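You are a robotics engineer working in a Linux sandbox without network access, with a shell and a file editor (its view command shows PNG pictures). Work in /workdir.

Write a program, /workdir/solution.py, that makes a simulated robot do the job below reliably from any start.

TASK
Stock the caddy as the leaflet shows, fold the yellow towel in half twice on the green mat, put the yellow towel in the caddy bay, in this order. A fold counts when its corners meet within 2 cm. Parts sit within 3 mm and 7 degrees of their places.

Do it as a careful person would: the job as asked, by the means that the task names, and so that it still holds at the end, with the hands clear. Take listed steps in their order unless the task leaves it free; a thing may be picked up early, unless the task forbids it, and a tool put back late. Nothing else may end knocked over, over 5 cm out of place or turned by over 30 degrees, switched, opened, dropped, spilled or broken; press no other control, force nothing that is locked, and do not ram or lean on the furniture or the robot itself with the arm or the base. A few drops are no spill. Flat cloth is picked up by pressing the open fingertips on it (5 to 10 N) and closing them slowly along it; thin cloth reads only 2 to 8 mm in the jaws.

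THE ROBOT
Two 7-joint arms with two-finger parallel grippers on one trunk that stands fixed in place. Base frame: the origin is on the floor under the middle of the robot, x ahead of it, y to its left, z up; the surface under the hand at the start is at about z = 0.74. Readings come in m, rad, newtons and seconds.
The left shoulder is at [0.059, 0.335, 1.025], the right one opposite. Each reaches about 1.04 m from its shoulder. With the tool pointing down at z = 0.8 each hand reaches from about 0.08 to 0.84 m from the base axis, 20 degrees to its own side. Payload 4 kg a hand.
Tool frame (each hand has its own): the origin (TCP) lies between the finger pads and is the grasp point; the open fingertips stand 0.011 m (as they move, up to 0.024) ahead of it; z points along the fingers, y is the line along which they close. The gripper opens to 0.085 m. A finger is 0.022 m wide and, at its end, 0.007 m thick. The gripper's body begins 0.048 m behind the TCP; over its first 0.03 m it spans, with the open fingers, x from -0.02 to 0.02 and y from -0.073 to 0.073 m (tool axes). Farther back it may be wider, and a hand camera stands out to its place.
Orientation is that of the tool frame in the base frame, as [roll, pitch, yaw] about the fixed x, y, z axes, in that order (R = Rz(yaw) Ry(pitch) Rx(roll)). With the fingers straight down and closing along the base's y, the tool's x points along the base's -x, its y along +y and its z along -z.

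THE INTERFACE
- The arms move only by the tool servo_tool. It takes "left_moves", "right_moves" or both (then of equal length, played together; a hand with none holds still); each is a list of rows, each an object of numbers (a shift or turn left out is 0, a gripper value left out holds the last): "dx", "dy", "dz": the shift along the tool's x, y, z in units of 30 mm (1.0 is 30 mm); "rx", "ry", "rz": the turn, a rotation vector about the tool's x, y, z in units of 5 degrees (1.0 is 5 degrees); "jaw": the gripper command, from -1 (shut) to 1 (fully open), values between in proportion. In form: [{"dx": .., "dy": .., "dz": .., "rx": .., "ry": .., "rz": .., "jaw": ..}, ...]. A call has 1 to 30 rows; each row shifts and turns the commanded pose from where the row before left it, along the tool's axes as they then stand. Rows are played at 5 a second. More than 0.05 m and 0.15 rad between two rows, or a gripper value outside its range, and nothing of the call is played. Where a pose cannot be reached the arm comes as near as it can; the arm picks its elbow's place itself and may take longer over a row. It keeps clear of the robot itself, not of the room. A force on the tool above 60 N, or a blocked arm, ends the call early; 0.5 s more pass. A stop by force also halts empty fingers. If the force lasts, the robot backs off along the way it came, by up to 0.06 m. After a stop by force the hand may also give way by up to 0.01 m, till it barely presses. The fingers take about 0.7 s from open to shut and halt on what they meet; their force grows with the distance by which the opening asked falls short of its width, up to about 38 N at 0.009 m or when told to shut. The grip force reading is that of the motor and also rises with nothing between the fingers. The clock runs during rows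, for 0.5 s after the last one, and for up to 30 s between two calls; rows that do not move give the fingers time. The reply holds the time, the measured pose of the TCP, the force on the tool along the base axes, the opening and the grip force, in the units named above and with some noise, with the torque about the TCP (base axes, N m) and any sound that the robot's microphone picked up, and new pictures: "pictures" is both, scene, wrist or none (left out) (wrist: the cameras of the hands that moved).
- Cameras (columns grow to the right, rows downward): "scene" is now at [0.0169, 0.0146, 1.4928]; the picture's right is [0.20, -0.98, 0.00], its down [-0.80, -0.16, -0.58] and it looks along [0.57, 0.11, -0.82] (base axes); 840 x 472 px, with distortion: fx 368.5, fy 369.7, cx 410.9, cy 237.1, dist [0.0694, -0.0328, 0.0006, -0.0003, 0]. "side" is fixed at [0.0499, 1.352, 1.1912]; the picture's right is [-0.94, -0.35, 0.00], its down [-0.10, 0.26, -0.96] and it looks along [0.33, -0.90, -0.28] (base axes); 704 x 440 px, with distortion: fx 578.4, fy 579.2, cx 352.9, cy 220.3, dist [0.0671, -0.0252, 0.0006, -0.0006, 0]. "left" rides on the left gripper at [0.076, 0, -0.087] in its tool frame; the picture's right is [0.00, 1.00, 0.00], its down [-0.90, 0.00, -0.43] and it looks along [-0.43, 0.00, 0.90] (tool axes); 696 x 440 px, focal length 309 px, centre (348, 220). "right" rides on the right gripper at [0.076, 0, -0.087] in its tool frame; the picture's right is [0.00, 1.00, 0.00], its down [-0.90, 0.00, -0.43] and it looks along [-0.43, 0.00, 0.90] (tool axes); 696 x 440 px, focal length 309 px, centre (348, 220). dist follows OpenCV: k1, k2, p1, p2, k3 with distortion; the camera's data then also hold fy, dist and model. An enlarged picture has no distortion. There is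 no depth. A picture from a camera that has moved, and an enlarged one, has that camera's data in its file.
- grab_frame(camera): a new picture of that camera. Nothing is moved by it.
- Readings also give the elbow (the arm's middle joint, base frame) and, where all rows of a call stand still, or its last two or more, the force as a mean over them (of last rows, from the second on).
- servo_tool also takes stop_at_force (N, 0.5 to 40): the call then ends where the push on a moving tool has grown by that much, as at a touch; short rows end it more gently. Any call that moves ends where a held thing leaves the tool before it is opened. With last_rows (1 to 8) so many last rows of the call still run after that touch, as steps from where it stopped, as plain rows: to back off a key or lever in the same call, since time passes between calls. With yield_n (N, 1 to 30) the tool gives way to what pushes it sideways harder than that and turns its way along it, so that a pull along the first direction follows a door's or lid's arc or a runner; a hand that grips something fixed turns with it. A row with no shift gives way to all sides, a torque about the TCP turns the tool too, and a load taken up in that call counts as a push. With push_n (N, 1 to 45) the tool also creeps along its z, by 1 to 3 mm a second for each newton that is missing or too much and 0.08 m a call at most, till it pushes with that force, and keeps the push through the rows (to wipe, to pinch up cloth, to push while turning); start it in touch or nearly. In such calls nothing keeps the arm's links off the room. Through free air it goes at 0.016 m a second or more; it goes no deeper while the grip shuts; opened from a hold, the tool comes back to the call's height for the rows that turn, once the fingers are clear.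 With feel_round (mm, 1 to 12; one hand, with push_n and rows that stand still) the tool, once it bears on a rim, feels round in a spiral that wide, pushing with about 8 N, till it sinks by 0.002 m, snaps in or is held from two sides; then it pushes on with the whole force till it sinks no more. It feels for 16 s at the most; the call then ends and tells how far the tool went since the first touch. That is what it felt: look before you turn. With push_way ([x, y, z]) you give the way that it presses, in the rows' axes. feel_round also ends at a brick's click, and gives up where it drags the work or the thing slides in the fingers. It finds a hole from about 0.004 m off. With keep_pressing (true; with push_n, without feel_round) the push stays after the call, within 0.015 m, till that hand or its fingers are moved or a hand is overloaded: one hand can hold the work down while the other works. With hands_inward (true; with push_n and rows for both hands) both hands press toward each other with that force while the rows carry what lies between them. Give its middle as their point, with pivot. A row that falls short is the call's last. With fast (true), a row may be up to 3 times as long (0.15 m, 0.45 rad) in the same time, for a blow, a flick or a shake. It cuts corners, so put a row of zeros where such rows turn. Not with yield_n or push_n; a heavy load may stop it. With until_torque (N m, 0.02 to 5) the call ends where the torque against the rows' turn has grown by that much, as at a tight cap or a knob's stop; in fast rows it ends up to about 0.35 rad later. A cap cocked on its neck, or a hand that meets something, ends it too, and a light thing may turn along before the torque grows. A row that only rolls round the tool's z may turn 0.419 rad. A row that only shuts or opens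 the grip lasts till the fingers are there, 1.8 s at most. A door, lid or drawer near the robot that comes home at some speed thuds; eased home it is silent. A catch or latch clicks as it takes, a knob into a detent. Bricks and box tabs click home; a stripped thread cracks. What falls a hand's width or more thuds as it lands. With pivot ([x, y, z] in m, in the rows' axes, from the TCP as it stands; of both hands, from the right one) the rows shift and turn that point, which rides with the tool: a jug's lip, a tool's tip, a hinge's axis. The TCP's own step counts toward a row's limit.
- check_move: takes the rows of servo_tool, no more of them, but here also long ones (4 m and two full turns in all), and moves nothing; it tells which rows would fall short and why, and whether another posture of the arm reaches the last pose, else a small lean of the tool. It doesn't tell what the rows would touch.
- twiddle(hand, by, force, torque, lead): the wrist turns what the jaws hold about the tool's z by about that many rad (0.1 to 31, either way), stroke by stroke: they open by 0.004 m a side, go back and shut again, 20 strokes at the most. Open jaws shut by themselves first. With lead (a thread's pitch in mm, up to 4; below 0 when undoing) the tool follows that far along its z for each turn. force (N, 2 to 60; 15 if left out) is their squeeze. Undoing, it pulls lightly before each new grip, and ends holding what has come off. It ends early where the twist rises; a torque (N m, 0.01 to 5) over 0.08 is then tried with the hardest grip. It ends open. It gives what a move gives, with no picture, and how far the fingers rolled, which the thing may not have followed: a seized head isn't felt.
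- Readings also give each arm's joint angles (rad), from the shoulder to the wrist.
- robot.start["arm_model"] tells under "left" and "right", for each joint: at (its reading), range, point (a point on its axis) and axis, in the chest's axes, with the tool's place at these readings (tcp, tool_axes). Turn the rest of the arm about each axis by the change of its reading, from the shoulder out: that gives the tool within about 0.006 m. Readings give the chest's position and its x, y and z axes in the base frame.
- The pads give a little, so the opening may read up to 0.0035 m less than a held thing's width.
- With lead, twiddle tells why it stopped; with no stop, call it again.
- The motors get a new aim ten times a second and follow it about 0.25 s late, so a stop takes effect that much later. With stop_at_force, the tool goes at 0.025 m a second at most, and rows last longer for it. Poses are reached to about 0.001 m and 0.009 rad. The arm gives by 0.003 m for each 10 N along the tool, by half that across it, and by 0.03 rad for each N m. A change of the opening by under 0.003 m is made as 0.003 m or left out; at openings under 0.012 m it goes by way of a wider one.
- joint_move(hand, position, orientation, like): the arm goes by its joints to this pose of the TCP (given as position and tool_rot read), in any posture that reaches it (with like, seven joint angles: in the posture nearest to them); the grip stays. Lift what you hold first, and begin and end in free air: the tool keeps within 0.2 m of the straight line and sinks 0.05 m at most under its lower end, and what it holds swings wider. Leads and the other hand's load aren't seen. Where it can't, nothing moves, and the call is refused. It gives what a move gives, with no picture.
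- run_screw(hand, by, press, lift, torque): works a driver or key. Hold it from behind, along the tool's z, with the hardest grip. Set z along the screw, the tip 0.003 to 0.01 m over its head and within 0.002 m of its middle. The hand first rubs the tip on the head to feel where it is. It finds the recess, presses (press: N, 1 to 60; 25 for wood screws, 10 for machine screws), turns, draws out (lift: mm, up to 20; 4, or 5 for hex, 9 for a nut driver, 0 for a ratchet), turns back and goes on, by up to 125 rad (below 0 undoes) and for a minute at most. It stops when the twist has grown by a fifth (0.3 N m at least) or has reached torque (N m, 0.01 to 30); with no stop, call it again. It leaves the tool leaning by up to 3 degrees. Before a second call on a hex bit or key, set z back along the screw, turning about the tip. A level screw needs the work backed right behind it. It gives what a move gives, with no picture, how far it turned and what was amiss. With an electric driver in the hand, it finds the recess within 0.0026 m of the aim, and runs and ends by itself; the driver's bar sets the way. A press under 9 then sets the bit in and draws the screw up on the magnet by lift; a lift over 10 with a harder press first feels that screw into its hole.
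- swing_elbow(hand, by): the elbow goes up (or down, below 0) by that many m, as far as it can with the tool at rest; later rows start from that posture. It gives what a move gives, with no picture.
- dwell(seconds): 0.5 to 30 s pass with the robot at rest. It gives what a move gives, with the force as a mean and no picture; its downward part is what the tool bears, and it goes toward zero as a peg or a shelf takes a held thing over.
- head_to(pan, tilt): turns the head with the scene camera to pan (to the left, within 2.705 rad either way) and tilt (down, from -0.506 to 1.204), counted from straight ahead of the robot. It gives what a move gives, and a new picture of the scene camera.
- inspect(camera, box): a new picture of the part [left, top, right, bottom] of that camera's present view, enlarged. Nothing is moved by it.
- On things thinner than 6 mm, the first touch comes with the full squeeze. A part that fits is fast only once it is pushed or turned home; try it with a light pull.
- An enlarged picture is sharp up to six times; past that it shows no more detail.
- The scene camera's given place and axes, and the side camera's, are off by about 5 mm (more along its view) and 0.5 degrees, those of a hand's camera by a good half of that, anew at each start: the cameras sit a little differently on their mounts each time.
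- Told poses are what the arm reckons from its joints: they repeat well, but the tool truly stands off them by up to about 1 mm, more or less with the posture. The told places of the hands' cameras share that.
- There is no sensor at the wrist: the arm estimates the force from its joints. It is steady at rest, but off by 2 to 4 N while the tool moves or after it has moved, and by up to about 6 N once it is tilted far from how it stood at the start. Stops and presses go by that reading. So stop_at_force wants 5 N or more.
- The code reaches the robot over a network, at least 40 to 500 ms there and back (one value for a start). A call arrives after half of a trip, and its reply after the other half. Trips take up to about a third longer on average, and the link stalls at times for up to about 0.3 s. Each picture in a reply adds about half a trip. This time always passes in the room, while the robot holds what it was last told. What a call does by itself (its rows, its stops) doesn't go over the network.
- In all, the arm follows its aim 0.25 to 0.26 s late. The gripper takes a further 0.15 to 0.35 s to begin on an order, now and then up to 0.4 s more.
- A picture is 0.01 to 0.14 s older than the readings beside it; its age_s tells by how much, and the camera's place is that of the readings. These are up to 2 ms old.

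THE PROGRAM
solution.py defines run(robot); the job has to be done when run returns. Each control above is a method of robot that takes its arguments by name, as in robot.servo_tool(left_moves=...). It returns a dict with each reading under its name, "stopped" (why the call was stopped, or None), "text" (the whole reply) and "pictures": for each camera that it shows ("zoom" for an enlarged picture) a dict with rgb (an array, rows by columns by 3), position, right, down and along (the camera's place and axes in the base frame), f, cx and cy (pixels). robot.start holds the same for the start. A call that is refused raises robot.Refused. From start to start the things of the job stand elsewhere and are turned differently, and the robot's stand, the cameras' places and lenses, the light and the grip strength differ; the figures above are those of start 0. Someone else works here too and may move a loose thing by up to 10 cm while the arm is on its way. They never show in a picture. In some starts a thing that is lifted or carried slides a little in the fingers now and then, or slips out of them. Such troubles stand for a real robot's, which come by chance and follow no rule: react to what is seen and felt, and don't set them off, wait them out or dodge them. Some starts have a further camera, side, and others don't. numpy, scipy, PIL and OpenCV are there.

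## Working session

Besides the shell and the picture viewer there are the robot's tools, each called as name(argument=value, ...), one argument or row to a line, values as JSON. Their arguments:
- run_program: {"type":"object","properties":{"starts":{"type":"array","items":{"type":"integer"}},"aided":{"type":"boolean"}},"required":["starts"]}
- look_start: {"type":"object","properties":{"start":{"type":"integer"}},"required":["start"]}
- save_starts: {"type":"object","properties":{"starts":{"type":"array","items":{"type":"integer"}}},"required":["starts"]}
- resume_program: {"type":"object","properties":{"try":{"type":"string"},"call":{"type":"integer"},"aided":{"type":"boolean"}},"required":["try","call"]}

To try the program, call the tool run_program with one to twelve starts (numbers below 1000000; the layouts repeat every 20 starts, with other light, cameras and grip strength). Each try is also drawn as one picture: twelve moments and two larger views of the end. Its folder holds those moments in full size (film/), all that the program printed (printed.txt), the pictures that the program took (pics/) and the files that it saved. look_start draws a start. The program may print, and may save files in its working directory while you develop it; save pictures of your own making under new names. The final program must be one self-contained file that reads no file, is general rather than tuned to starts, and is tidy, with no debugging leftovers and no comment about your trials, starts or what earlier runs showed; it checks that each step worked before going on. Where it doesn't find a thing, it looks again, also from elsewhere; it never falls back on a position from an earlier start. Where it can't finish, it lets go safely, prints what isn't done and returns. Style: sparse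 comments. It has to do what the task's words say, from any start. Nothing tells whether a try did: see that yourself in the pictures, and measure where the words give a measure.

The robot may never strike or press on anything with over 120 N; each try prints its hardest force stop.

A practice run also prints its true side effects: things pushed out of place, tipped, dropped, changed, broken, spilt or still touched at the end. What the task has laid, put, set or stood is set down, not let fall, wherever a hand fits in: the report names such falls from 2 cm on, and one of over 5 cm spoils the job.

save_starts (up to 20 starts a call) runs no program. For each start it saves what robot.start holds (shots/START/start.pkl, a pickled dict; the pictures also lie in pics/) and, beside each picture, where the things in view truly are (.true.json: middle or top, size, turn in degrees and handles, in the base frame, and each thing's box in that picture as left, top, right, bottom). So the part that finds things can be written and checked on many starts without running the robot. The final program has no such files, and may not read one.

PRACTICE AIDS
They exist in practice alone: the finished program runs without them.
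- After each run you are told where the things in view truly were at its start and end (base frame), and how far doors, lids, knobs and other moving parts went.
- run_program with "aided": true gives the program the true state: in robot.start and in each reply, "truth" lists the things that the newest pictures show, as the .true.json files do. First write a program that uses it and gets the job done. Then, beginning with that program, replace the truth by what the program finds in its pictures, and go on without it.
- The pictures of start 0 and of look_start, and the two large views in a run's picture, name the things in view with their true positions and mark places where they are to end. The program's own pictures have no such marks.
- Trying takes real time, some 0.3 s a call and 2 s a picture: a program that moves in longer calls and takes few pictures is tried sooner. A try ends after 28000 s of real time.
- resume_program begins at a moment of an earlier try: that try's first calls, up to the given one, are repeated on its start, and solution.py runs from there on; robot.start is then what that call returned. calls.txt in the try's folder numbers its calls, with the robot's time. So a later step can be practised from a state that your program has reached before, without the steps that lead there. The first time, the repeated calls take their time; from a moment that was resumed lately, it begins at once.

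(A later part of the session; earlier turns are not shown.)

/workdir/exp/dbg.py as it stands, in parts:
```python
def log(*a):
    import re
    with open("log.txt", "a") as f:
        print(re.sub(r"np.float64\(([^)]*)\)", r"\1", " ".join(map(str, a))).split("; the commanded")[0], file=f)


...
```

run_program(
  starts=[0,1,2,3,4,5,6,7,8,9,10,11],
  aided=true,
)

```text
start 0: the program ran to its end; ended at 622 s after 256 calls; force stops 0; side effects: none; picture: runs/065_start0/film.png
truly, at the start (base frame, m): mix oil bottle middle [0.643, -0.261, 0.789], turned -168.0 degrees; mix oil bottle middle [0.756, -0.239, 0.789], turned 22.0 degrees; fuel stabilizer bottle middle [0.402, -0.228, 0.796], turned 96.0 degrees; grease jar middle [0.553, -0.246, 0.769], turned -61.0 degrees; plug socket middle [0.409, -0.165, 0.771], turned -177.0 degrees; long spark plug middle [0.46, -0.182, 0.787], turned 0.0 degrees; long spark plug middle [0.46, -0.23, 0.787], turned 0.0 degrees; tire gauge middle [0.46, -0.278, 0.808], turned 0.0 degrees; yellow towel middle [0.635, 0.331, 0.764], its own corners [[0.618, 0.339, 0.743], [0.616, 0.234, 0.75], [0.602, 0.24, 0.759], [0.692, 0.39, 0.743]], 24% lying open; green mat top [0.6, 0.335, 0.742], turned -90.0 degrees; caddy bay top [0.519, -0.01, 0.744], turned -90.0 degrees; tractor caddy middle [0.575, -0.01, 0.757], turned -90.0 degrees
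truly, at the end (base frame, m): mix oil bottle middle [0.643, -0.261, 0.789], turned -168.0 degrees; mix oil bottle middle [0.756, -0.239, 0.789], turned 22.0 degrees; fuel stabilizer bottle middle [0.402, -0.228, 0.796], turned 96.0 degrees; grease jar middle [0.553, -0.246, 0.769], turned -61.0 degrees; plug socket middle [0.409, -0.165, 0.771], turned -177.0 degrees; long spark plug middle [0.46, -0.182, 0.787], turned 0.0 degrees; long spark plug middle [0.46, -0.23, 0.787], turned 0.0 degrees; tire gauge middle [0.46, -0.278, 0.808], turned 0.0 degrees; yellow towel middle [0.622, 0.324, 0.745], its own corners [[0.49, 0.154, 0.749], [0.769, 0.192, 0.761], [0.758, 0.463, 0.76], [0.493, 0.475, 0.743]], 94% lying open; green mat top [0.6, 0.335, 0.742], turned -90.0 degrees; caddy bay top [0.519, -0.01, 0.744], turned -90.0 degrees; tractor caddy middle [0.575, -0.01, 0.757], turned -90.0 degrees; leaflet middle [0.94, -0.102, 0.873], turned -86.0 degrees

start 1: the program ran to its end; ended at 555 s after 243 calls; force stops 0; side effects: none; picture: runs/065_start1/film.png
truly, at the start (base frame, m): mix oil bottle middle [0.461, -0.372, 0.789], turned 104.0 degrees; mix oil bottle middle [0.66, -0.434, 0.789], turned -148.0 degrees; fuel stabilizer bottle middle [0.813, -0.373, 0.796], turned 88.0 degrees; grease jar middle [0.526, -0.448, 0.769], turned 173.0 degrees; plug socket middle [0.464, -0.263, 0.771], turned 51.0 degrees; long spark plug middle [0.51, -0.282, 0.787], turned 0.0 degrees; long spark plug middle [0.51, -0.33, 0.787], turned 0.0 degrees; tire gauge middle [0.51, -0.378, 0.808], turned 0.0 degrees; yellow towel middle [0.638, 0.208, 0.764], its own corners [[0.62, 0.221, 0.743], [0.601, 0.114, 0.764], [0.568, 0.138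, 0.773], [0.711, 0.263, 0.743]], 24% lying open; green mat top [0.65, 0.235, 0.742], turned -90.0 degrees; caddy bay top [0.569, -0.11, 0.744], turned -90.0 degrees; tractor caddy middle [0.625, -0.11, 0.757], turned -90.0 degrees
truly, at the end (base frame, m): mix oil bottle middle [0.461, -0.372, 0.789], turned 104.0 degrees; mix oil bottle middle [0.66, -0.434, 0.789], turned -148.0 degrees; fuel stabilizer bottle middle [0.813, -0.373, 0.796], turned 88.0 degrees; grease jar middle [0.526, -0.448, 0.769], turned 173.0 degrees; plug socket middle [0.464, -0.263, 0.771], turned 51.0 degrees; long spark plug middle [0.51, -0.282, 0.787], turned 0.0 degrees; long spark plug middle [0.51, -0.33, 0.787], turned 0.0 degrees; tire gauge middle [0.51, -0.378, 0.808], turned 0.0 degrees; yellow towel middle [0.624, 0.285, 0.751], its own corners [[0.506, 0.125, 0.752], [0.634, 0.203, 0.758], [0.795, 0.426, 0.746], [0.664, 0.208, 0.743]], 37% lying open; green mat top [0.65, 0.235, 0.742], turned -90.0 degrees; caddy bay top [0.568, -0.111, 0.744], turned -90.0 degrees; tractor caddy middle [0.625, -0.111, 0.757], turned -90.0 degrees; leaflet middle [0.983, -0.154, 0.873], turned -97.0 degrees

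start 2: the program ran to its end; ended at 473 s after 234 calls; force stops 0; side effects: none; picture: runs/065_start2/film.png
truly, at the start (base frame, m): mix oil bottle middle [0.653, -0.395, 0.789], turned 4.0 degrees; mix oil bottle middle [0.807, -0.191, 0.789], turned 58.0 degrees; fuel stabilizer bottle middle [0.624, -0.325, 0.796], turned 168.0 degrees; grease jar middle [0.693, -0.293, 0.769], turned 135.0 degrees; plug socket middle [0.507, -0.323, 0.771], turned -20.0 degrees; long spark plug middle [0.46, -0.282, 0.787], turned 0.0 degrees; long spark plug middle [0.46, -0.33, 0.787], turned 0.0 degrees; tire gauge middle [0.46, -0.378, 0.808], turned 0.0 degrees; yellow towel middle [0.576, 0.245, 0.768], its own corners [[0.554, 0.264, 0.743], [0.529, 0.163, 0.757], [0.51, 0.177, 0.762], [0.645, 0.297, 0.743]], 19% lying open; caddy bay top [0.519, -0.11, 0.744], turned -90.0 degrees; tractor caddy middle [0.575, -0.11, 0.757], turned -90.0 degrees
truly, at the end (base frame, m): mix oil bottle middle [0.653, -0.395, 0.789], turned 4.0 degrees; mix oil bottle middle [0.807, -0.191, 0.789], turned 58.0 degrees; fuel stabilizer bottle middle [0.624, -0.325, 0.796], turned 168.0 degrees; grease jar middle [0.693, -0.293, 0.769], turned 135.0 degrees; plug socket middle [0.507, -0.323, 0.771], turned -20.0 degrees; long spark plug middle [0.46, -0.282, 0.787], turned 0.0 degrees; long spark plug middle [0.46, -0.33, 0.787], turned 0.0 degrees; tire gauge middle [0.46, -0.378, 0.808], turned 0.0 degrees; yellow towel middle [0.512, -0.102, 0.758], its own corners [[0.507, -0.05, 0.752], [0.45, -0.148, 0.745], [0.428, -0.027, 0.745], [0.447, -0.044, 0.756]], 28% lying open; green mat top [0.6, 0.235, 0.742], turned -90.0 degrees; caddy bay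 top [0.519, -0.11, 0.744], turned -90.0 degrees; tractor caddy middle [0.575, -0.11, 0.757], turned -90.0 degrees; leaflet middle [0.95, -0.163, 0.873], turned -88.0 degrees

start 3: the program ran to its end; ended at 503 s after 240 calls; force stops 0; side effects: none; picture: runs/065_start3/film.png
truly, at the start (base frame, m): mix oil bottle middle [0.481, -0.371, 0.789], turned 1.0 degrees; mix oil bottle middle [0.593, -0.341, 0.789], turned -35.0 degrees; fuel stabilizer bottle middle [0.368, -0.379, 0.796], turned -148.0 degrees; grease jar middle [0.669, -0.241, 0.769], turned -125.0 degrees; plug socket middle [0.524, -0.264, 0.771], turned 54.0 degrees; long spark plug middle [0.36, -0.232, 0.787], turned 0.0 degrees; long spark plug middle [0.36, -0.28, 0.787], turned 0.0 degrees; tire gauge middle [0.36, -0.328, 0.808], turned 0.0 degrees; yellow towel middle [0.514, 0.246, 0.762], its own corners [[0.49, 0.266, 0.743], [0.498, 0.161, 0.782], [0.457, 0.155, 0.785], [0.597, 0.281, 0.743]], 25% lying open; green mat top [0.5, 0.285, 0.742], turned -90.0 degrees; caddy bay top [0.419, -0.06, 0.744], turned -90.0 degrees; tractor caddy middle [0.475, -0.06, 0.757], turned -90.0 degrees
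truly, at the end (base frame, m): mix oil bottle middle [0.481, -0.371, 0.789], turned 1.0 degrees; mix oil bottle middle [0.593, -0.341, 0.789], turned -35.0 degrees; fuel stabilizer bottle middle [0.368, -0.379, 0.796], turned -148.0 degrees; grease jar middle [0.669, -0.241, 0.769], turned -125.0 degrees; plug socket middle [0.524, -0.264, 0.771], turned 54.0 degrees; long spark plug middle [0.36, -0.232, 0.787], turned 0.0 degrees; long spark plug middle [0.36, -0.28, 0.787], turned 0.0 degrees; tire gauge middle [0.36, -0.328, 0.808], turned 0.0 degrees; yellow towel middle [0.474, 0.272, 0.745], its own corners [[0.615, 0.111, 0.743], [0.338, 0.116, 0.758], [0.336, 0.404, 0.76], [0.606, 0.428, 0.743]], 94% lying open; green mat top [0.5, 0.285, 0.742], turned -90.0 degrees; caddy bay top [0.418, -0.06, 0.744], turned -90.0 degrees; tractor caddy middle [0.475, -0.06, 0.757], turned -90.0 degrees; leaflet middle [0.847, -0.141, 0.873], turned -88.0 degrees

start 4: the program ran to its end; ended at 544 s after 260 calls; force stops 0; side effects: none; picture: runs/065_start4/film.png
truly, at the start (base frame, m): mix oil bottle middle [0.617, -0.389, 0.789], turned 90.0 degrees; mix oil bottle middle [0.659, -0.239, 0.789], turned -87.0 degrees; fuel stabilizer bottle middle [0.513, -0.258, 0.796], turned -172.0 degrees; grease jar middle [0.514, -0.319, 0.769], turned -75.0 degrees; plug socket middle [0.605, -0.235, 0.771], turned 163.0 degrees; long spark plug middle [0.41, -0.232, 0.787], turned 0.0 degrees; long spark plug middle [0.41, -0.28, 0.787], turned 0.0 degrees; tire gauge middle [0.41, -0.328, 0.808], turned 0.0 degrees; yellow towel middle [0.576, 0.344, 0.768], its own corners [[0.552, 0.361, 0.743], [0.539, 0.26, 0.747], [0.533, 0.268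, 0.769], [0.636, 0.412, 0.743]], 20% lying open; green mat top [0.55, 0.285, 0.742], turned -90.0 degrees; caddy bay top [0.469, -0.06, 0.744], turned -90.0 degrees; tractor caddy middle [0.525, -0.06, 0.757], turned -90.0 degrees; leaflet middle [0.866, -0.181, 0.873], turned -94.0 degrees
truly, at the end (base frame, m): mix oil bottle middle [0.617, -0.389, 0.789], turned 90.0 degrees; mix oil bottle middle [0.659, -0.239, 0.789], turned -87.0 degrees; fuel stabilizer bottle middle [0.513, -0.258, 0.796], turned -172.0 degrees; grease jar middle [0.514, -0.319, 0.769], turned -75.0 degrees; plug socket middle [0.605, -0.235, 0.771], turned 163.0 degrees; long spark plug middle [0.41, -0.232, 0.787], turned 0.0 degrees; long spark plug middle [0.41, -0.28, 0.787], turned 0.0 degrees; tire gauge middle [0.41, -0.328, 0.808], turned 0.0 degrees; yellow towel middle [0.534, 0.234, 0.748], its own corners [[0.389, 0.269, 0.76], [0.616, 0.345, 0.753], [0.679, 0.318, 0.748], [0.392, 0.271, 0.743]], 46% lying open; green mat top [0.55, 0.285, 0.742], turned -90.0 degrees; caddy bay top [0.465, -0.07, 0.744], turned -87.0 degrees; tractor caddy middle [0.522, -0.068, 0.757], turned -87.0 degrees; leaflet middle [0.866, -0.181, 0.873], turned -94.0 degrees

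start 5: the program ran to its end; ended at 291 s after 140 calls; force stops 0; side effects: none; picture: runs/065_start5/film.png
truly, at the start (base frame, m): mix oil bottle middle [0.64, -0.379, 0.789], turned -80.0 degrees; mix oil bottle middle [0.653, -0.511, 0.789], turned 44.0 degrees; fuel stabilizer bottle middle [0.559, -0.399, 0.796], turned 6.0 degrees; grease jar middle [0.352, -0.54, 0.769], turned -150.0 degrees; plug socket middle [0.421, -0.457, 0.771], turned 124.0 degrees; long spark plug middle [0.36, -0.382, 0.787], turned 0.0 degrees; long spark plug middle [0.36, -0.43, 0.787], turned 0.0 degrees; tire gauge middle [0.36, -0.478, 0.808], turned 0.0 degrees; yellow towel middle [0.468, 0.172, 0.764], its own corners [[0.45, 0.198, 0.743], [0.419, 0.077, 0.778], [0.403, 0.109, 0.769], [0.565, 0.206, 0.743]], 26% lying open; green mat top [0.5, 0.135, 0.742], turned -90.0 degrees; caddy bay top [0.419, -0.21, 0.744], turned -90.0 degrees; tractor caddy middle [0.475, -0.21, 0.757], turned -90.0 degrees
truly, at the end (base frame, m): mix oil bottle middle [0.64, -0.379, 0.789], turned -80.0 degrees; mix oil bottle middle [0.653, -0.511, 0.789], turned 44.0 degrees; fuel stabilizer bottle middle [0.559, -0.399, 0.796], turned 6.0 degrees; grease jar middle [0.352, -0.54, 0.769], turned -150.0 degrees; plug socket middle [0.421, -0.457, 0.771], turned 124.0 degrees; long spark plug middle [0.36, -0.382, 0.787], turned 0.0 degrees; long spark plug middle [0.36, -0.43, 0.787], turned 0.0 degrees; tire gauge middle [0.36, -0.478, 0.808], turned 0.0 degrees; yellow towel middle [0.426, -0.182, 0.762], its own corners [[0.337, -0.128, 0.751], [0.352, -0.128, 0.754], [0.458, -0.155, 0.756], [0.406, -0.235, 0.75]], 25% lying open; green mat top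 [0.5, 0.135, 0.742], turned -90.0 degrees; caddy bay top [0.419, -0.21, 0.744], turned -90.0 degrees; tractor caddy middle [0.475, -0.21, 0.757], turned -90.0 degrees; leaflet middle [0.844, -0.212, 0.873], turned -91.0 degrees

start 6: the program ran to its end; ended at 496 s after 225 calls; force stops 0; side effects: none; picture: runs/065_start6/film.png
truly, at the start (base frame, m): mix oil bottle middle [0.484, -0.225, 0.789], turned 4.0 degrees; mix oil bottle middle [0.43, -0.312, 0.789], turned -73.0 degrees; fuel stabilizer bottle middle [0.51, -0.312, 0.796], turned -76.0 degrees; grease jar middle [0.656, -0.226, 0.769], turned 61.0 degrees; plug socket middle [0.626, -0.304, 0.771], turned 137.0 degrees; long spark plug middle [0.36, -0.232, 0.787], turned 0.0 degrees; long spark plug middle [0.36, -0.28, 0.787], turned 0.0 degrees; tire gauge middle [0.36, -0.328, 0.808], turned 0.0 degrees; yellow towel middle [0.538, 0.258, 0.764], its own corners [[0.508, 0.277, 0.743], [0.517, 0.155, 0.777], [0.472, 0.218, 0.779], [0.624, 0.315, 0.743]], 24% lying open; green mat top [0.5, 0.285, 0.742], turned -90.0 degrees; caddy bay top [0.419, -0.06, 0.744], turned -90.0 degrees; tractor caddy middle [0.475, -0.06, 0.757], turned -90.0 degrees
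truly, at the end (base frame, m): mix oil bottle middle [0.484, -0.225, 0.789], turned 4.0 degrees; mix oil bottle middle [0.43, -0.312, 0.789], turned -73.0 degrees; fuel stabilizer bottle middle [0.51, -0.312, 0.796], turned -76.0 degrees; grease jar middle [0.656, -0.226, 0.769], turned 61.0 degrees; plug socket middle [0.626, -0.304, 0.771], turned 137.0 degrees; long spark plug middle [0.36, -0.232, 0.787], turned 0.0 degrees; long spark plug middle [0.36, -0.28, 0.787], turned 0.0 degrees; tire gauge middle [0.36, -0.328, 0.808], turned 0.0 degrees; yellow towel middle [0.492, 0.278, 0.745], its own corners [[0.341, 0.119, 0.748], [0.636, 0.122, 0.748], [0.64, 0.431, 0.756], [0.369, 0.426, 0.743]], 96% lying open; green mat top [0.5, 0.285, 0.742], turned -90.0 degrees; caddy bay top [0.419, -0.06, 0.744], turned -90.0 degrees; tractor caddy middle [0.475, -0.06, 0.757], turned -90.0 degrees; leaflet middle [0.829, -0.175, 0.873], turned -82.0 degrees

start 7: the program ran to its end; ended at 305 s after 146 calls; force stops 0; side effects: none; picture: runs/065_start7/film.png
truly, at the start (base frame, m): mix oil bottle middle [0.442, -0.335, 0.789], turned -63.0 degrees; mix oil bottle middle [0.577, -0.186, 0.789], turned -117.0 degrees; fuel stabilizer bottle middle [0.526, -0.339, 0.796], turned -91.0 degrees; grease jar middle [0.51, -0.231, 0.769], turned -170.0 degrees; plug socket middle [0.308, -0.17, 0.771], turned 0.0 degrees; long spark plug middle [0.36, -0.182, 0.787], turned 0.0 degrees; long spark plug middle [0.36, -0.23, 0.787], turned 0.0 degrees; tire gauge middle [0.36, -0.278, 0.808], turned 0.0 degrees; yellow towel middle [0.529, 0.277, 0.76], its own corners [[0.533, 0.291, 0.743], [0.453, 0.226, 0.746], [0.455, 0.21, 0.757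], [0.662, 0.313, 0.744]], 28% lying open; green mat top [0.5, 0.335, 0.742], turned -90.0 degrees; caddy bay top [0.419, -0.01, 0.744], turned -90.0 degrees; tractor caddy middle [0.475, -0.01, 0.757], turned -90.0 degrees; leaflet middle [0.828, -0.079, 0.873], turned -98.0 degrees
truly, at the end (base frame, m): mix oil bottle middle [0.442, -0.335, 0.789], turned -63.0 degrees; mix oil bottle middle [0.577, -0.186, 0.789], turned -117.0 degrees; fuel stabilizer bottle middle [0.526, -0.339, 0.796], turned -91.0 degrees; grease jar middle [0.51, -0.231, 0.769], turned -170.0 degrees; plug socket middle [0.308, -0.17, 0.771], turned 0.0 degrees; long spark plug middle [0.36, -0.182, 0.787], turned 0.0 degrees; long spark plug middle [0.36, -0.23, 0.787], turned 0.0 degrees; tire gauge middle [0.36, -0.278, 0.808], turned 0.0 degrees; yellow towel middle [0.414, -0.016, 0.754], its own corners [[0.382, -0.068, 0.746], [0.371, -0.01, 0.749], [0.341, 0.072, 0.747], [0.356, 0.012, 0.751]], 27% lying open; green mat top [0.5, 0.335, 0.742], turned -90.0 degrees; caddy bay top [0.419, -0.01, 0.744], turned -90.0 degrees; tractor caddy middle [0.475, -0.01, 0.757], turned -90.0 degrees; leaflet middle [0.828, -0.079, 0.873], turned -98.0 degrees

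start 8: the program ran to its end; ended at 525 s after 230 calls; force stops 0; side effects: none; picture: runs/065_start8/film.png
truly, at the start (base frame, m): mix oil bottle middle [0.571, -0.223, 0.789], turned -146.0 degrees; mix oil bottle middle [0.35, -0.217, 0.789], turned -45.0 degrees; fuel stabilizer bottle middle [0.486, -0.24, 0.796], turned 133.0 degrees; grease jar middle [0.667, -0.335, 0.769], turned 144.0 degrees; plug socket middle [0.485, -0.39, 0.771], turned 5.0 degrees; long spark plug middle [0.41, -0.232, 0.787], turned 0.0 degrees; long spark plug middle [0.41, -0.28, 0.787], turned 0.0 degrees; tire gauge middle [0.41, -0.328, 0.808], turned 0.0 degrees; yellow towel middle [0.613, 0.236, 0.763], its own corners [[0.589, 0.254, 0.743], [0.564, 0.139, 0.768], [0.552, 0.18, 0.773], [0.699, 0.285, 0.743]], 24% lying open; green mat top [0.55, 0.285, 0.742], turned -90.0 degrees; caddy bay top [0.469, -0.06, 0.744], turned -90.0 degrees; tractor caddy middle [0.525, -0.06, 0.757], turned -90.0 degrees
truly, at the end (base frame, m): mix oil bottle middle [0.571, -0.223, 0.789], turned -146.0 degrees; mix oil bottle middle [0.35, -0.217, 0.789], turned -45.0 degrees; fuel stabilizer bottle middle [0.486, -0.24, 0.796], turned 133.0 degrees; grease jar middle [0.667, -0.335, 0.769], turned 144.0 degrees; plug socket middle [0.485, -0.39, 0.771], turned 5.0 degrees; long spark plug middle [0.41, -0.232, 0.787], turned 0.0 degrees; long spark plug middle [0.41, -0.28, 0.787], turned 0.0 degrees; tire gauge middle [0.41, -0.328, 0.808], turned 0.0 degrees; yellow towel middle [0.544, 0.229, 0.745], its own corners [[0.689, 0.325, 0.758], [0.685, 0.331, 0.743], [0.368, 0.254, 0.746], [0.371, 0.256, 0.746]], 51% lying open; green mat top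 [0.55, 0.285, 0.742], turned -90.0 degrees; caddy bay top [0.469, -0.06, 0.744], turned -90.0 degrees; tractor caddy middle [0.525, -0.06, 0.757], turned -90.0 degrees; leaflet middle [0.894, -0.124, 0.873], turned -91.0 degrees

start 9: the program ran to its end; ended at 576 s after 278 calls; force stops 0; side effects: none; picture: runs/065_start9/film.png
truly, at the start (base frame, m): mix oil bottle middle [0.531, -0.394, 0.789], turned 168.0 degrees; mix oil bottle middle [0.428, -0.384, 0.789], turned -172.0 degrees; fuel stabilizer bottle middle [0.61, -0.5, 0.796], turned 11.0 degrees; grease jar middle [0.677, -0.365, 0.769], turned -105.0 degrees; plug socket middle [0.35, -0.535, 0.771], turned -89.0 degrees; long spark plug middle [0.36, -0.382, 0.787], turned 0.0 degrees; long spark plug middle [0.36, -0.43, 0.787], turned 0.0 degrees; tire gauge middle [0.36, -0.478, 0.808], turned 0.0 degrees; yellow towel middle [0.54, 0.152, 0.762], its own corners [[0.523, 0.165, 0.743], [0.498, 0.055, 0.775], [0.495, 0.051, 0.782], [0.634, 0.211, 0.743]], 27% lying open; green mat top [0.5, 0.135, 0.742], turned -90.0 degrees; caddy bay top [0.419, -0.21, 0.744], turned -90.0 degrees; tractor caddy middle [0.475, -0.21, 0.757], turned -90.0 degrees
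truly, at the end (base frame, m): mix oil bottle middle [0.531, -0.394, 0.789], turned 168.0 degrees; mix oil bottle middle [0.428, -0.384, 0.789], turned -172.0 degrees; fuel stabilizer bottle middle [0.61, -0.5, 0.796], turned 11.0 degrees; grease jar middle [0.677, -0.365, 0.769], turned -105.0 degrees; plug socket middle [0.35, -0.535, 0.771], turned -89.0 degrees; long spark plug middle [0.36, -0.382, 0.787], turned 0.0 degrees; long spark plug middle [0.36, -0.43, 0.787], turned 0.0 degrees; tire gauge middle [0.36, -0.478, 0.808], turned 0.0 degrees; yellow towel middle [0.459, -0.191, 0.764], its own corners [[0.462, -0.067, 0.766], [0.401, -0.108, 0.762], [0.358, -0.151, 0.753], [0.455, -0.253, 0.764]], 34% lying open; green mat top [0.5, 0.135, 0.742], turned -90.0 degrees; caddy bay top [0.419, -0.21, 0.744], turned -90.0 degrees; tractor caddy middle [0.475, -0.21, 0.757], turned -90.0 degrees; leaflet middle [0.83, -0.299, 0.873], turned -93.0 degrees

start 10: the program ran to its end; ended at 421 s after 201 calls; force stops 0; side effects: none; picture: runs/065_start10/film.png
truly, at the start (base frame, m): mix oil bottle middle [0.46, -0.238, 0.789], turned -170.0 degrees; mix oil bottle middle [0.539, -0.357, 0.789], turned 48.0 degrees; fuel stabilizer bottle middle [0.474, -0.36, 0.796], turned -10.0 degrees; grease jar middle [0.371, -0.373, 0.769], turned 135.0 degrees; plug socket middle [0.271, -0.398, 0.771], turned -79.0 degrees; long spark plug middle [0.31, -0.232, 0.787], turned 0.0 degrees; long spark plug middle [0.31, -0.28, 0.787], turned 0.0 degrees; tire gauge middle [0.31, -0.328, 0.808], turned 0.0 degrees; yellow towel middle [0.5, 0.298, 0.766], its own corners [[0.487, 0.302, 0.743], [0.51, 0.2, 0.781], [0.452, 0.229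, 0.75], [0.556, 0.335, 0.743]], 20% lying open; green mat top [0.45, 0.285, 0.742], turned -90.0 degrees; caddy bay top [0.369, -0.06, 0.744], turned -90.0 degrees; tractor caddy middle [0.425, -0.06, 0.757], turned -90.0 degrees; leaflet middle [0.789, -0.165, 0.873], turned -93.0 degrees
truly, at the end (base frame, m): mix oil bottle middle [0.46, -0.238, 0.789], turned -170.0 degrees; mix oil bottle middle [0.539, -0.357, 0.789], turned 48.0 degrees; fuel stabilizer bottle middle [0.474, -0.36, 0.796], turned -10.0 degrees; grease jar middle [0.371, -0.373, 0.769], turned 135.0 degrees; plug socket middle [0.271, -0.398, 0.771], turned -79.0 degrees; long spark plug middle [0.31, -0.232, 0.787], turned 0.0 degrees; long spark plug middle [0.31, -0.28, 0.787], turned 0.0 degrees; tire gauge middle [0.31, -0.328, 0.808], turned 0.0 degrees; yellow towel middle [0.358, -0.077, 0.758], its own corners [[0.273, -0.157, 0.749], [0.271, -0.114, 0.745], [0.287, 0.044, 0.747], [0.355, -0.057, 0.745]], 31% lying open; green mat top [0.45, 0.285, 0.742], turned -90.0 degrees; caddy bay top [0.369, -0.06, 0.744], turned -90.0 degrees; tractor caddy middle [0.425, -0.06, 0.757], turned -90.0 degrees; leaflet middle [0.789, -0.165, 0.873], turned -93.0 degrees

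start 11: the program ran to its end; ended at 357 s after 172 calls; force stops 0; side effects: none; picture: runs/065_start11/film.png
truly, at the start (base frame, m): mix oil bottle middle [0.43, -0.413, 0.789], turned -91.0 degrees; mix oil bottle middle [0.627, -0.289, 0.789], turned 109.0 degrees; fuel stabilizer bottle middle [0.312, -0.324, 0.796], turned -90.0 degrees; grease jar middle [0.463, -0.35, 0.769], turned -178.0 degrees; plug socket middle [0.561, -0.346, 0.771], turned -46.0 degrees; long spark plug middle [0.36, -0.282, 0.787], turned 0.0 degrees; long spark plug middle [0.36, -0.33, 0.787], turned 0.0 degrees; tire gauge middle [0.36, -0.378, 0.808], turned 0.0 degrees; yellow towel middle [0.484, 0.249, 0.763], its own corners [[0.473, 0.273, 0.743], [0.4, 0.192, 0.754], [0.422, 0.182, 0.775], [0.602, 0.299, 0.743]], 26% lying open; green mat top [0.5, 0.235, 0.742], turned -90.0 degrees; caddy bay top [0.419, -0.11, 0.744], turned -90.0 degrees; leaflet middle [0.799, -0.227, 0.873], turned -92.0 degrees; tractor caddy middle [0.475, -0.11, 0.757], turned -90.0 degrees
truly, at the end (base frame, m): mix oil bottle middle [0.43, -0.413, 0.789], turned -91.0 degrees; mix oil bottle middle [0.627, -0.289, 0.789], turned 109.0 degrees; fuel stabilizer bottle middle [0.312, -0.324, 0.796], turned -90.0 degrees; grease jar middle [0.463, -0.35, 0.769], turned -178.0 degrees; plug socket middle [0.561, -0.346, 0.771], turned -46.0 degrees; long spark plug middle [0.36, -0.282, 0.787], turned 0.0 degrees; long spark plug middle [0.36, -0.33, 0.787], turned 0.0 degrees; tire gauge middle [0.36, -0.378, 0.808], turned 0.0 degrees; yellow towel middle [0.445, -0.062, 0.762], its own corners [[0.353, -0.033, 0.751], [0.379, -0.155, 0.745], [0.368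, -0.097, 0.747], [0.527, 0.073, 0.743]], 37% lying open; green mat top [0.5, 0.235, 0.742], turned -90.0 degrees; caddy bay top [0.419, -0.11, 0.744], turned -90.0 degrees; tractor caddy middle [0.475, -0.11, 0.757], turned -90.0 degrees; leaflet middle [0.799, -0.227, 0.873], turned -92.0 degrees
```

```bash
cd /workdir; cat > sm.sh <<'EOF'
#!/bin/bash
# sm.sh RUN : one line per round
for d in $(ls -d runs/$1_start* | sort -t t -k3 -n); do echo "## ${d##*start}"; grep -E "^===|pinched|LOST|UNFIN|NO TIP|NOT|gaps (fold|bay|end)|   best|ironed" $d/log.txt | sed -e 's/^=== \([0-9]*\) [0-9.]* folds \([0-9]\) area/@\1 f\2/; s/ [0-9.]* \[\[.*//; s/ *pinched / /; s/0\.00\([0-9]\)/\1./g; s/, /,/g; s/   gaps / /; s/box //; s/short //; s/stray //; s/ *ironed \(.\).*/I\1/; s/ *best [0-9.]* (array(\[\(.\).*\]),\(.\).*/ w\1\2/; s/ *best 0.100.*//' | tr '\n' ' ' | sed 's/@/\n/g' | sed -e '/^$/d' | cut -c1-${2:-170}; done
EOF
./sm.sh 065 200
```

```text
## 0
0 f0 0.26 [143,217] [49,30,10,2] 28  [2.9] 
1 f0 0.54 [248,320] [94,7,8,1] 46  w-n  [1.7,0.0] 
2 f0 0.53 [248,312] [91,8,4,1] 47  w-n  [2.3,2.] 
3 f0 0.98 [300,326] [25,28,10,3] 20 Il Il Il 
4 f0 1.01 [299,331] [5,12,8,3] 9  [2.,2.]  fold1 [((0,3),[6,-4,29]),((1,2),[-31,17,6])] 
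5 f1 0.56 [181,311] [14,17,1,3] 15  [2.,2.] 
6 f1 0.49 [182,290] [27,36,5,1] 30  w-n  [2.9,2.] 
7 f0 0.53 [176,310] [8,6,2,3] 8  w-n  [2.3,3.5] 
8 f0 0.56 [236,299] [22,2,1,67] 36  w1n  [1.7,3.5] 
9 f0 0.52 [213,300] [6,51,18,2] 35  w-n  [1.7,2.3] 
10 f0 0.76 [301,330] [3,136,32,20] 16   [1.7] 
11 f0 0.39 [147,395] [40,2,86,4] 30  w-n  [3.5,2.] 
12 f0 0.57 [211,428] [1,7,9,16] 12  w-n  [2.,3.5] 
13 f0 0.95 [291,330] [38,17,8,20] 19 Il Il 
14 f0 0.95 [293,324] [35,19,6,10] 11 Il 
15 f0 0.95 [294,317] [37,21,6,9] 8  w1T  [5.5,1.2] UNFINISHED the towel is not folded  end [((3,2),[265,-12,17]),((0,1),[279,38,12])] 
## 1
0 f0 0.26 [151,219] [33,25,24,32] 28  [5.2] 
1 f0 0.27 [136,254] [13,38,3,5] 22  w1n  [4.4,2.] 
2 f0 0.29 [121,299] [33,3,26,2] 19   [6.8] 
3 f0 0.38 [143,332] [75,3,48,10] 51  w-n  [3.2,3.6] 
4 f0 0.74 [268,295] [63,98,23,5] 12  w1F  [2.,2.] 
5 f0 0.81 [277,293] [16,10,71,63] 25 Il Il 
6 f0 0.81 [276,295] [13,4,71,64] 23  w1F  [2.4,3.2] 
7 f0 0.94 [299,320] [6,4,21,58] 15 Il Il 
8 f0 1.00 [299,330] [14,3,14,9] 7 Il 
9 f0 1.00 [300,328] [16,3,15,10] 6  [2.4,2.4] LOST True [2.4,2.] 
10 f0 0.51 [156,332] [2,7,15,1] 11  w1n  [2.4,1.6] 
11 f0 0.45 [179,422] [19,95,62,1] 69   [3.6] 
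12 f0 0.34 [118,416] [29,30,2,8] 33   [2.4] 
13 f0 0.31 [99,411] [27,47,20,21] 31  w1n  [4.4,2.8] 
14 f0 0.30 [115,353] [0,22,16,23] 36  w1n  [3.2,2.8] 
15 f0 0.25 [108,423] [1,12,69,1] 41   [2.] UNFINISHED the towel is not folded  end [((3,2),[131,218,3]),((0,1),[128,78,6])] 
## 2
0 f0 0.20 [144,197] [8,2,32,18] 27  [2.9] 
1 f0 0.48 [163,390] [41,135,17,13] 65  w1n  [3.2,1.9] 
2 f0 0.97 [300,334] [29,17,20,7] 22 Il Il Il 
3 f0 0.98 [297,329] [3,18,22,7] 14  w1T  [2.4,2.4] 
4 f0 1.02 [301,330] [7,12,8,4] 9 Il 
5 f0 0.43 [168,352] [96,7,49,14] 46  w1n  [1.9,2.4] 
6 f0 0.57 [235,407] [36,5,4,1] 17  w1n  [9.6,2.4] 
7 f0 0.92 [287,328] [30,10,5,26] 12 Il Il Il 
8 f0 0.94 [292,325] [18,5,5,24] 17 Il 
9 f0 0.94 [293,325] [18,5,7,22] 17 Il 
10 f0 0.95 [292,327] [18,5,2,23] 14  w1T  [3.2,1.6] 
11 f0 1.02 [300,334] [9,5,15,7] 6  [2.9,2.4]  fold1 [((0,3),[8,0,2]),((1,2),[-5,-2,0])] 
12 f1 0.53 [172,301] [7,6,2,1] 8  [2.4,1.9] 
13 f1 0.48 [169,292] [18,21,1,2] 14  [3.2,2.9]  fold2 max 88 [(0,[0,0,1]),(1,[13,-16,1]),(2,[8,72,1]),(3,[28,42,18])] 
14 f2 0.30 [180,196] [6,6,31,14] 20  [2.4,3.5]  bay [((2,3),[-19,-17,11]),((1,0),[-57,98,7])]  end [((2,3),[19,-17,11]),((1,0),[57,98,7])] 
## 3
0 f0 0.28 [183,193] [76,6,11,9] 30  [3.2] 
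1 f0 0.35 [162,265] [8,24,29,16] 17  w1n  [1.6,1.9] 
2 f0 0.52 [241,373] [6,10,2,12] 21  w1n  [2.4,2.4] 
3 f0 0.66 [271,310] [15,10,5,12] 55  w1n  [0.0,7.6] 
4 f0 0.66 [271,297] [14,12,1,6] 39  w-n  [1.9,4.] 
5 f0 0.87 [286,330] [36,10,9,29] 30 Il Il Il Il 
6 f0 0.91 [292,327] [36,13,8,23] 37 Il 
7 f0 0.92 [293,327] [37,14,7,19] 30  w1F NO TIP 
8 f0 0.92 [293,328] [38,14,7,19] 30  w-T  [2.9,2.4] 
9 f0 0.97 [299,326] [13,15,15,10] 26 Il Il Il Il 
10 f0 0.97 [293,327] [11,8,9,12] 15 Il 
11 f0 0.97 [294,328] [13,12,8,12] 12  w-T  [2.9,1.6] 
12 f0 0.96 [298,333] [4,16,23,10] 27 Il Il Il 
13 f0 0.98 [300,333] [5,5,20,10] 23  w-T  [1.9,2.4] 
14 f0 0.99 [295,324] [18,20,7,7] 14 Il Il 
15 f0 1.00 [298,327] [20,15,9,4] 10  w-T  [3.2,2.9] UNFINISHED the towel is not folded  end [((3,2),[-270,-24,17]),((0,1),[-277,5,15])] 
## 4
0 f0 0.22 [128,194] [17,3,40,21] 18  [4.4] 
1 f0 0.29 [140,286] [6,30,26,2] 19  w-n  [1.7,2.] 
2 f0 0.54 [294,324] [3,1,23,3] 14  w-n  [0.3,2.4] 
3 f0 0.53 [227,413] [3,13,4,1] 14  w-n  [2.,0.0] 
4 f0 0.53 [295,312] [2,1,18,9] 14  w-n  [0.0,1.7] 
5 f0 0.53 [297,301] [11,1,19,7] 13  w-n  [3.1,1.7] 
6 f0 0.98 [298,322] [17,19,9,7] 13 Il Il 
7 f0 0.98 [299,325] [17,22,6,7] 15  w-T  [2.,1.7] 
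8 f0 1.00 [302,323] [11,23,10,5] 8 Il Il Il 
9 f0 1.01 [303,327] [11,9,4,9] 6  [2.,2.7]  fold1 [((1,2),[-1,1,5]),((0,3),[0,4,2])] 
10 f1 0.53 [169,303] [10,5,2,1] 8  [2.4,2.] 
11 f1 0.47 [168,290] [26,15,1,1] 18  w-n  [2.4,2.] 
12 f0 0.58 [189,312] [10,5,6,4] 9  w-n  [2.4,2.4] 
13 f0 0.94 [301,317] [40,13,6,10] 8 Il Il Il 
14 f0 1.02 [302,328] [15,4,7,5] 6  [2.,2.7]  fold1 [((2,1),[-19,-15,12]),((3,0),[5,-14,18])] 
15 f1 0.54 [174,313] [19,10,2,2] 13  [2.,2.] UNFINISHED the towel is not folded  end [((2,1),[-63,27,5]),((3,0),[-3,-2,17])] 
## 5
0 f0 0.27 [148,224] [15,4,36,24] 23  [3.5] 
1 f0 0.40 [224,245] [41,31,25,6] 27  w1n  [2.9,1.7] 
2 f0 0.72 [246,299] [3,9,92,97] 16  w1T  [2.9,2.3] 
3 f0 1.03 [300,330] [14,6,4,3] 10 Il 
4 f0 1.03 [300,330] [6,6,3,3] 4  [2.9,2.9]  fold1 [((2,1),[-1,-8,1]),((3,0),[5,1,6])] 
5 f1 0.53 [171,301] [5,7,1,1] 6  [2.,2.3] 
6 f1 0.47 [171,289] [13,16,1,2] 12  [2.9,3.5]  fold2 [((1,0),[-10,4,2]),((2,3),[-16,22,0])] 
7 f2 0.31 [176,197] [11,42,2,19] 22  [3.2,1.7]  bay [((0,1),[-15,0,3]),((3,2),[-52,80,6])]  end [((0,1),[15,0,3]),((3,2),[52,80,6])] 
## 6
0 f0 0.25 [155,194] [17,11,17,16] 13  [3.6] 
1 f0 0.45 [192,352] [7,38,8,11] 19  w1n  [2.4,4.8] 
2 f0 0.85 [279,330] [4,38,86,36] 27 Il Il 
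3 f0 0.81 [357,390] [30,85,0,49] 118 Il 
4 f0 0.37 [190,261] [2,4,47,23] 27  w-n  [3.2,2.8] 
5 f0 0.40 [176,337] [1,6,2,134] 56  w1n  [2.4,2.8] 
6 f0 0.84 [286,322] [19,1,43,51] 14 Il Il 
7 f0 0.86 [292,321] [17,2,42,50] 13  w1F  [4.4,2.] 
8 f0 1.02 [303,329] [4,11,11,25] 14 Il Il Il 
9 f0 1.01 [300,333] [9,9,14,16] 10 Il Il 
10 f0 1.01 [299,332] [10,11,12,19] 11  w1T  [2.4,1.6] 
11 f0 0.97 [301,329] [23,29,13,4] 23 Il Il Il 
12 f0 0.99 [300,330] [8,10,18,9] 21 Il 
13 f0 0.99 [301,329] [7,8,19,9] 21 Il 
14 f0 0.99 [301,329] [7,8,19,8] 21  w1T  [2.4,8.] 
15 f0 1.00 [299,329] [7,20,8,14] 9 Il Il UNFINISHED the towel is not folded  end [((3,2),[271,5,13]),((0,1),[295,3,0])] 
## 7
0 f0 0.30 [163,232] [45,31,15,12] 29  [2.3] 
1 f0 0.46 [202,373] [30,82,33,22] 45  w-n  [2.3,0.0] 
2 f0 0.46 [202,354] [7,29,31,83] 45  w-n  [3.2,2.8] 
3 f0 0.99 [295,335] [14,12,5,15] 12 Il Il Il 
4 f0 1.01 [296,338] [5,9,4,12] 12  [2.1,2.1]  fold1 [((0,3),[-2,0,5]),((1,2),[0,3,8])] 
5 f1 0.54 [170,305] [7,7,2,2] 5  [2.3,2.3] 
6 f1 0.50 [171,294] [15,14,4,5] 11  [3.7,3.7]  fold2 [((3,2),[-41,-18,3]),((0,1),[-12,-9,0])] 
7 f2 0.32 [190,202] [6,23,37,7] 23  [2.8,3.2]  bay [((2,3),[-15,-60,4]),((0,1),[11,58,3])]  end [((2,3),[15,-60,4]),((0,1),[-11,58,3])] 
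## 8
0 f0 0.26 [144,230] [19,2,51,13] 25  [3.6] 
1 f0 0.34 [169,259] [26,24,59,3] 32  w1n  [3.6,2.1] 
2 f0 0.86 [298,320] [3,45,92,20] 18 Il 
3 f0 0.88 [300,323] [7,42,90,18] 22  w1F  [0.0,0.0] 
4 f0 0.87 [301,323] [8,48,89,19] 26 Il 
5 f0 0.91 [301,322] [8,12,90,18] 20  w1T  [2.4,1.5] 
6 f0 0.99 [303,328] [29,5,18,17] 18 Il Il Il 
7 f0 1.00 [306,328] [2,5,17,11] 11 Il 
8 f0 1.00 [306,327] [3,4,16,11] 11  w1T  [0.0,2.4] 
9 f0 1.02 [304,332] [4,5,20,8] 14  w-T  [2.1,2.1] 
10 f0 1.00 [297,332] [7,10,26,5] 6  [2.4,2.4]  fold1 [((0,1),[-31,-10,0]),((3,2),[0,2,15])] 
11 f1 0.55 [167,336] [13,12,0,2] 15  [2.4,3.3] 
12 f1 0.46 [164,302] [37,15,1,1] 26  w-n  [2.7,2.4] 
13 f0 0.61 [178,343] [5,1,10,5] 8  w-n  [2.4,1.5] 
14 f0 1.03 [298,332] [4,7,9,7] 6 Il 
15 f0 1.04 [300,333] [5,8,6,6] 7  [2.4,6.9]  fold1 [((1,0),[7,2,15]),((2,3),[-1,3,0])] UNFINISHED the towel is not folded  end [((1,0),[4,-6,15]),((2,3),[3,2,0])] 
## 9
0 f0 0.28 [149,239] [29,8,57,17] 27  [2.9] 
1 f0 0.34 [160,269] [18,39,41,9] 26  w-n  [3.1,2.3] 
2 f0 0.35 [168,295] [1,20,22,0] 20  w1n  [3.6,3.1] 
3 f0 0.50 [254,290] [4,16,26,16] 15  w1n  [2.3,2.1] 
4 f0 0.78 [295,310] [18,44,53,39] 30 Il Il Il Il 
5 f0 0.77 [297,299] [15,49,59,43] 37  w1F  [2.3,0.0109] 
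6 f0 0.77 [267,289] [5,44,69,47] 13  w1F  [2.3,5.2] 
7 f0 0.89 [300,302] [19,36,28,32] 12 Il Il Il Il 
8 f0 0.87 [292,296] [15,32,40,27] 6 Il Il Il 
9 f0 0.86 [290,323] [9,22,37,69] 20 Il 
10 f0 0.87 [288,322] [6,4,44,69] 35  w-T  [2.1,2.3] 
11 f0 1.01 [301,331] [6,12,9,13] 8 Il Il Il 
12 f0 0.99 [299,326] [5,6,10,15] 9  [2.3,2.9]  fold1 [((1,0),[-3,0,2]),((2,3),[6,0,13])] 
13 f1 0.52 [160,331] [10,11,1,3] 12  [2.3,2.9] 
14 f1 0.46 [158,306] [21,22,2,2] 16  [4.4,2.9]  fold2 max 62 [(0,[0,0,1]),(1,[-42,-45,9]),(2,[-60,-3,11]),(3,[-30,11,12])] 
15 f2 0.29 [170,189] [13,7,36,1] 20  [2.1,2.3]  bay [((1,0),[-61,41,4]),((2,3),[-97,-102,11])]  end [((1,0),[61,41,4]),((2,3),[97,-102,11])] 
## 10
0 f0 0.23 [141,209] [9,31,28,30] 24  [3.2] 
1 f0 0.48 [184,354] [21,13,119,8] 45  w1n  [2.,2.] 
2 f0 0.65 [229,303] [22,16,9,5] 18  w-n  [4.3,2.3] 
3 f0 0.86 [297,298] [40,38,22,44] 21 Il Il Il Il 
4 f0 0.87 [290,295] [38,38,33,21] 15 Il 
5 f0 0.84 [292,294] [47,42,38,8] 15 Il Il 
6 f0 0.89 [296,300] [39,40,16,36] 19 Il Il 
7 f0 0.90 [296,302] [36,37,4,37] 18  w-T  [3.2,2.3] 
8 f0 1.03 [302,329] [7,9,4,12] 5  [2.3,2.9]  fold1 [((0,3),[-1,1,2]),((1,2),[-1,5,8])] 
9 f1 0.54 [170,305] [7,7,3,1] 5  [2.3,2.] 
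10 f1 0.48 [171,292] [16,19,2,2] 14  [3.2,2.3]  fold2 [((3,2),[-8,18,4]),((1,0),[52,-97,1])] 
11 f2 0.29 [166,218] [4,6,20,21] 15  [2.,2.3]  bay [((3,2),[68,101,2]),((1,0),[-2,-43,4])]  end [((3,2),[-68,101,2]),((1,0),[2,-43,4])] 
## 11
0 f0 0.27 [149,235] [24,25,26,49] 23  [4.1] 
1 f0 0.36 [162,271] [5,14,62,34] 30   [4.3] 
2 f0 0.42 [182,361] [8,37,1,5] 19  w1n  [2.3,2.9] 
3 f0 0.61 [221,322] [4,7,33,20] 20  w-n  [9.9,2.3] 
4 f0 0.93 [292,329] [16,39,14,5] 22 Il Il 
5 f0 0.93 [294,330] [17,39,11,5] 24  w-T  [2.9,2.3] 
6 f0 1.00 [299,334] [5,21,16,0] 7  [2.3,2.3]  fold1 [((2,3),[7,-7,18]),((1,0),[2,1,12])] 
7 f1 0.53 [160,331] [8,11,2,2] 10  [2.3,2.] 
8 f1 0.50 [157,323] [17,13,4,2] 13  [3.5,9.3]  fold2 [((0,3),[39,-16,0]),((1,2),[36,23,20])] 
9 f2 0.33 [189,210] [2,48,7,4] 24  [2.9,2.3]  bay [((3,0),[174,-106,8]),((1,2),[11,58,2])]  end [((3,0),[-174,-106,8]),((1,2),[-11,58,2])] 
```

```bash
cd /workdir && cat tmp/big.py; grep -E "^===|lane|ironed|  \*|>" runs/065_start10/log.txt | cut -c1-150 | sed -n 4,50p;  grep -E "^===|lane|ironed|  \*|>" runs/065_start2/log.txt | cut -c1-150 | sed -n 3,22p
```

```text
import sys,cv2,numpy as np
run=sys.argv[1]; cols=int(sys.argv[2]); ims=[]
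for t in sys.argv[3:]:
    s,i=t.split(':')
    im=cv2.imread(f'runs/{run}_start{s}/it{int(i):02d}.jpg')[20:-20,20:-20]
    g=im.astype(np.float32)
    l=g.mean(-1,keepdims=True); m=cv2.GaussianBlur(l,(0,0),6)[...,None]
    im=np.clip(g*(1+1.5*(l-m)/(m+10)),0,255).astype(np.uint8)
    im=cv2.resize(im,(460,460),interpolation=cv2.INTER_CUBIC)
    cv2.putText(im,t,(4,16),0,0.6,(255,255,255),2); ims.append(im)
while len(ims)%cols: ims.append(ims[0]*0)
cv2.imwrite('tmp/m.png',np.vstack([np.hstack(ims[i:i+cols]) for i in range(0,len(ims),cols)]))
=== 2 94.6 folds 0 area 0.65 box [229, 303] short [22, 16, 9, 5] stray 18 0.63 [[509, 432, 743], [606, 217, 752], [331, 198, 744], [349, 375, 743]]
      > 114.2 stopped in row 1 (right hand): the force on the tool changed by as much as was asked
=== 3 133.2 folds 0 area 0.86 box [297, 298] short [40, 38, 22, 44] stray 21 0.82 [[473, 405, 743], [266, 404, 755], [277, 146, 756], [538, 157, 760]]
  *  0.86 [297, 298] stray 21 nr2 r5 z14 s4 | fr3 r39 z18 s29 | fl0 r79 z1 s29 | nl1 r32 z13 s2
   lane 44 [115, 124] [0.6 0.8] 26 0
   ironed left 1.3 6.5 0.0
      > 142.2 stopped in row 3 (left hand): the held thing left the tool
   lane 40 [-148, 136] [-1.   0.2] 8 0
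   ironed left 3.0 5.4 0.2
   lane 38 [-140, -135] [-0.8 -0.5] 34 0
   ironed left 1.3 6.3 0.0
   lane 22 [137, -127] [ 0.8 -0.6] 33 0
   ironed left 1.3 6.3 0.0
=== 4 177.3 folds 0 area 0.87 box [290, 295] short [38, 38, 33, 21] stray 15 0.83 [[495, 434, 743], [278, 412, 747], [298, 154, 753], [563, 198, 760]]
  *  0.87 [290, 295] stray 15 nr2 r3 z11 s2 | fr3 r27 z18 s18 | fl0 r77 z1 s22 | nl1 r26 z5 s1
   lane 21 [120, 141] [0.7 0.7] 26 1
   ironed left 1.2 8.3 0.0
      > 186.2 stopped in row 3 (left hand): the held thing left the tool
=== 5 191.3 folds 0 area 0.84 box [292, 294] short [47, 42, 38, 8] stray 15 0.8 [[540, 480, 743], [312, 439, 747], [329, 188, 753], [587, 231, 760]]
  *  0.84 [292, 294] stray 15 nr2 r4 z11 s5 | fr3 r31 z18 s22 | fl0 r54 z1 s10 | nl1 r27 z5 s3
   lane 42 [-130, -153] [-0.8 -0.6] 36 0
   ironed left 0.9 6.0 0.0
   lane 38 [135, -115] [ 0.7 -0.7] 28 0
   ironed left 1.2 8.1 0.0
      > 209.2 stopped in row 3 (left hand): the held thing left the tool
=== 6 214.7 folds 0 area 0.89 box [296, 300] short [39, 40, 16, 36] stray 19 0.84 [[555, 457, 744], [340, 432, 749], [364, 164, 754], [631, 197, 759]]
  *  0.89 [296, 300] stray 19 nr2 r3 z12 s3 | fr3 r32 z17 s23 | fl0 r62 z2 s26 | nl1 r24 z7 s1
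   lane 39 [-152, 130] [-1.   0.1] 27 0
   ironed left 2.4 6.3 0.0
   lane 16 [148, -124] [ 0.7 -0.7] 28 1
   ironed left 1.0 7.3 0.0
=== 7 237.8 folds 0 area 0.90 box [296, 302] short [36, 37, 4, 37] stray 18 0.85 [[554, 456, 743], [339, 432, 747], [364, 164, 754], [640, 189, 763]]
  *  0.90 [296, 302] stray 18 nr2 r3 z12 s1 | fr3 r23 z21 s12 | fl0 r63 z1 s25 | nl1 r24 z5 s1
=== 8 273.6 folds 0 area 1.03 box [302, 329] short [7, 9, 4, 12] stray 5 0.98 [[558, 459, 743], [594, 170, 753], [275, 141, 751], [243, 424, 745]]
  *  1.03 [302, 329] stray 5 nr2 r6 z9 s6 | fr1 r10 z11 s4 | fl0 r10 z1 s7 | nl3 r8 z3 s5
=== 9 310.0 folds 1 area 0.54 box [170, 305] short [7, 7, 3, 1] stray 5 0.51 [[598, 349, 743], [312, 275, 743], [317, 277, 751], [599, 350, 745]]
=== 10 338.3 folds 1 area 0.48 box [171, 292] short [16, 19, 2, 2] stray 14 0.45 [[598, 326, 743], [314, 269, 743], [337, 285, 750], [561, 334, 745]]
=== 11 383.5 folds 2 area 0.29 box [166, 218] short [4, 6, 20, 21] stray 15 0.26 [[438, 125, 744], [386, 222, 743], [421, 326, 747], [429, 308, 743]]
      > 83.7 stopped in row 3 (left hand): the force on the tool changed by as much as was asked
=== 2 100.6 folds 0 area 0.97 box [300, 334] short [29, 17, 20, 7] stray 22 0.92 [[770, 355, 760], [744, 91, 743], [433, 103, 743], [479, 360, 759]]
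  *  0.97 [300, 334] stray 22 nr2 r12 z1 s7 | fr1 r10 z1 s9 | fl0 r14 z18 s6 | nl3 r57 z17 s32
   lane 29 [-129, 136] [-0.6  0.8] 15 0
   ironed left 0.7 9.0 0.0
      > 109.9 stopped in row 3 (left hand): the held thing left the tool
   lane 20 [128, -150] [-0.1 -1. ] 9 0
   ironed left 0.9 8.3 0.0
   lane 17 [-165, -128] [-1.  -0.1] 52 0
   ironed left 0.5 6.3 0.0
=== 3 133.3 folds 0 area 0.98 box [297, 329] short [3, 18, 22, 7] stray 14 0.94 [[773, 345, 757], [743, 98, 743], [433, 103, 743], [457, 394, 757]]
  *  0.98 [297, 329] stray 14 nr2 r21 z1 s7 | fr1 r24 z1 s7 | fl0 r14 z15 s6 | nl3 r8 z15 s4
=== 4 165.2 folds 0 area 1.02 box [301, 330] short [7, 12, 8, 4] stray 9 0.97 [[428, 352, 743], [442, 73, 762], [756, 75, 754], [749, 359, 755]]
  *  1.02 [301, 330] stray 9 nr1 r16 z20 s13 | fr2 r4 z12 s3 | fl3 r7 z13 s2 | nl0 r9 z1 s8
   lane 12 [-151, -146] [-0.8 -0.7] 39 0
   ironed left -0.3 6.8 0.0
=== 5 178.4 folds 0 area 0.43 box [168, 352] short [96, 7, 49, 14] stray 46 0.42 [[492, 144, 743], [350, 62, 726], [462, 90, 745], [660, 264, 760]]
      > 199.4 stopped in row 3 (left hand): the force on the tool changed by as much as was asked
=== 6 215.2 folds 0 area 0.57 box [235, 407] short [36, 5, 4, 1] stray 17 0.53 [[609, 157, 744], [768, -10, 741], [536, 206, 743], [758, 383, 743]]
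      > 233.4 stopped in row 2 (left hand): the force on the tool changed by as much as was asked
```

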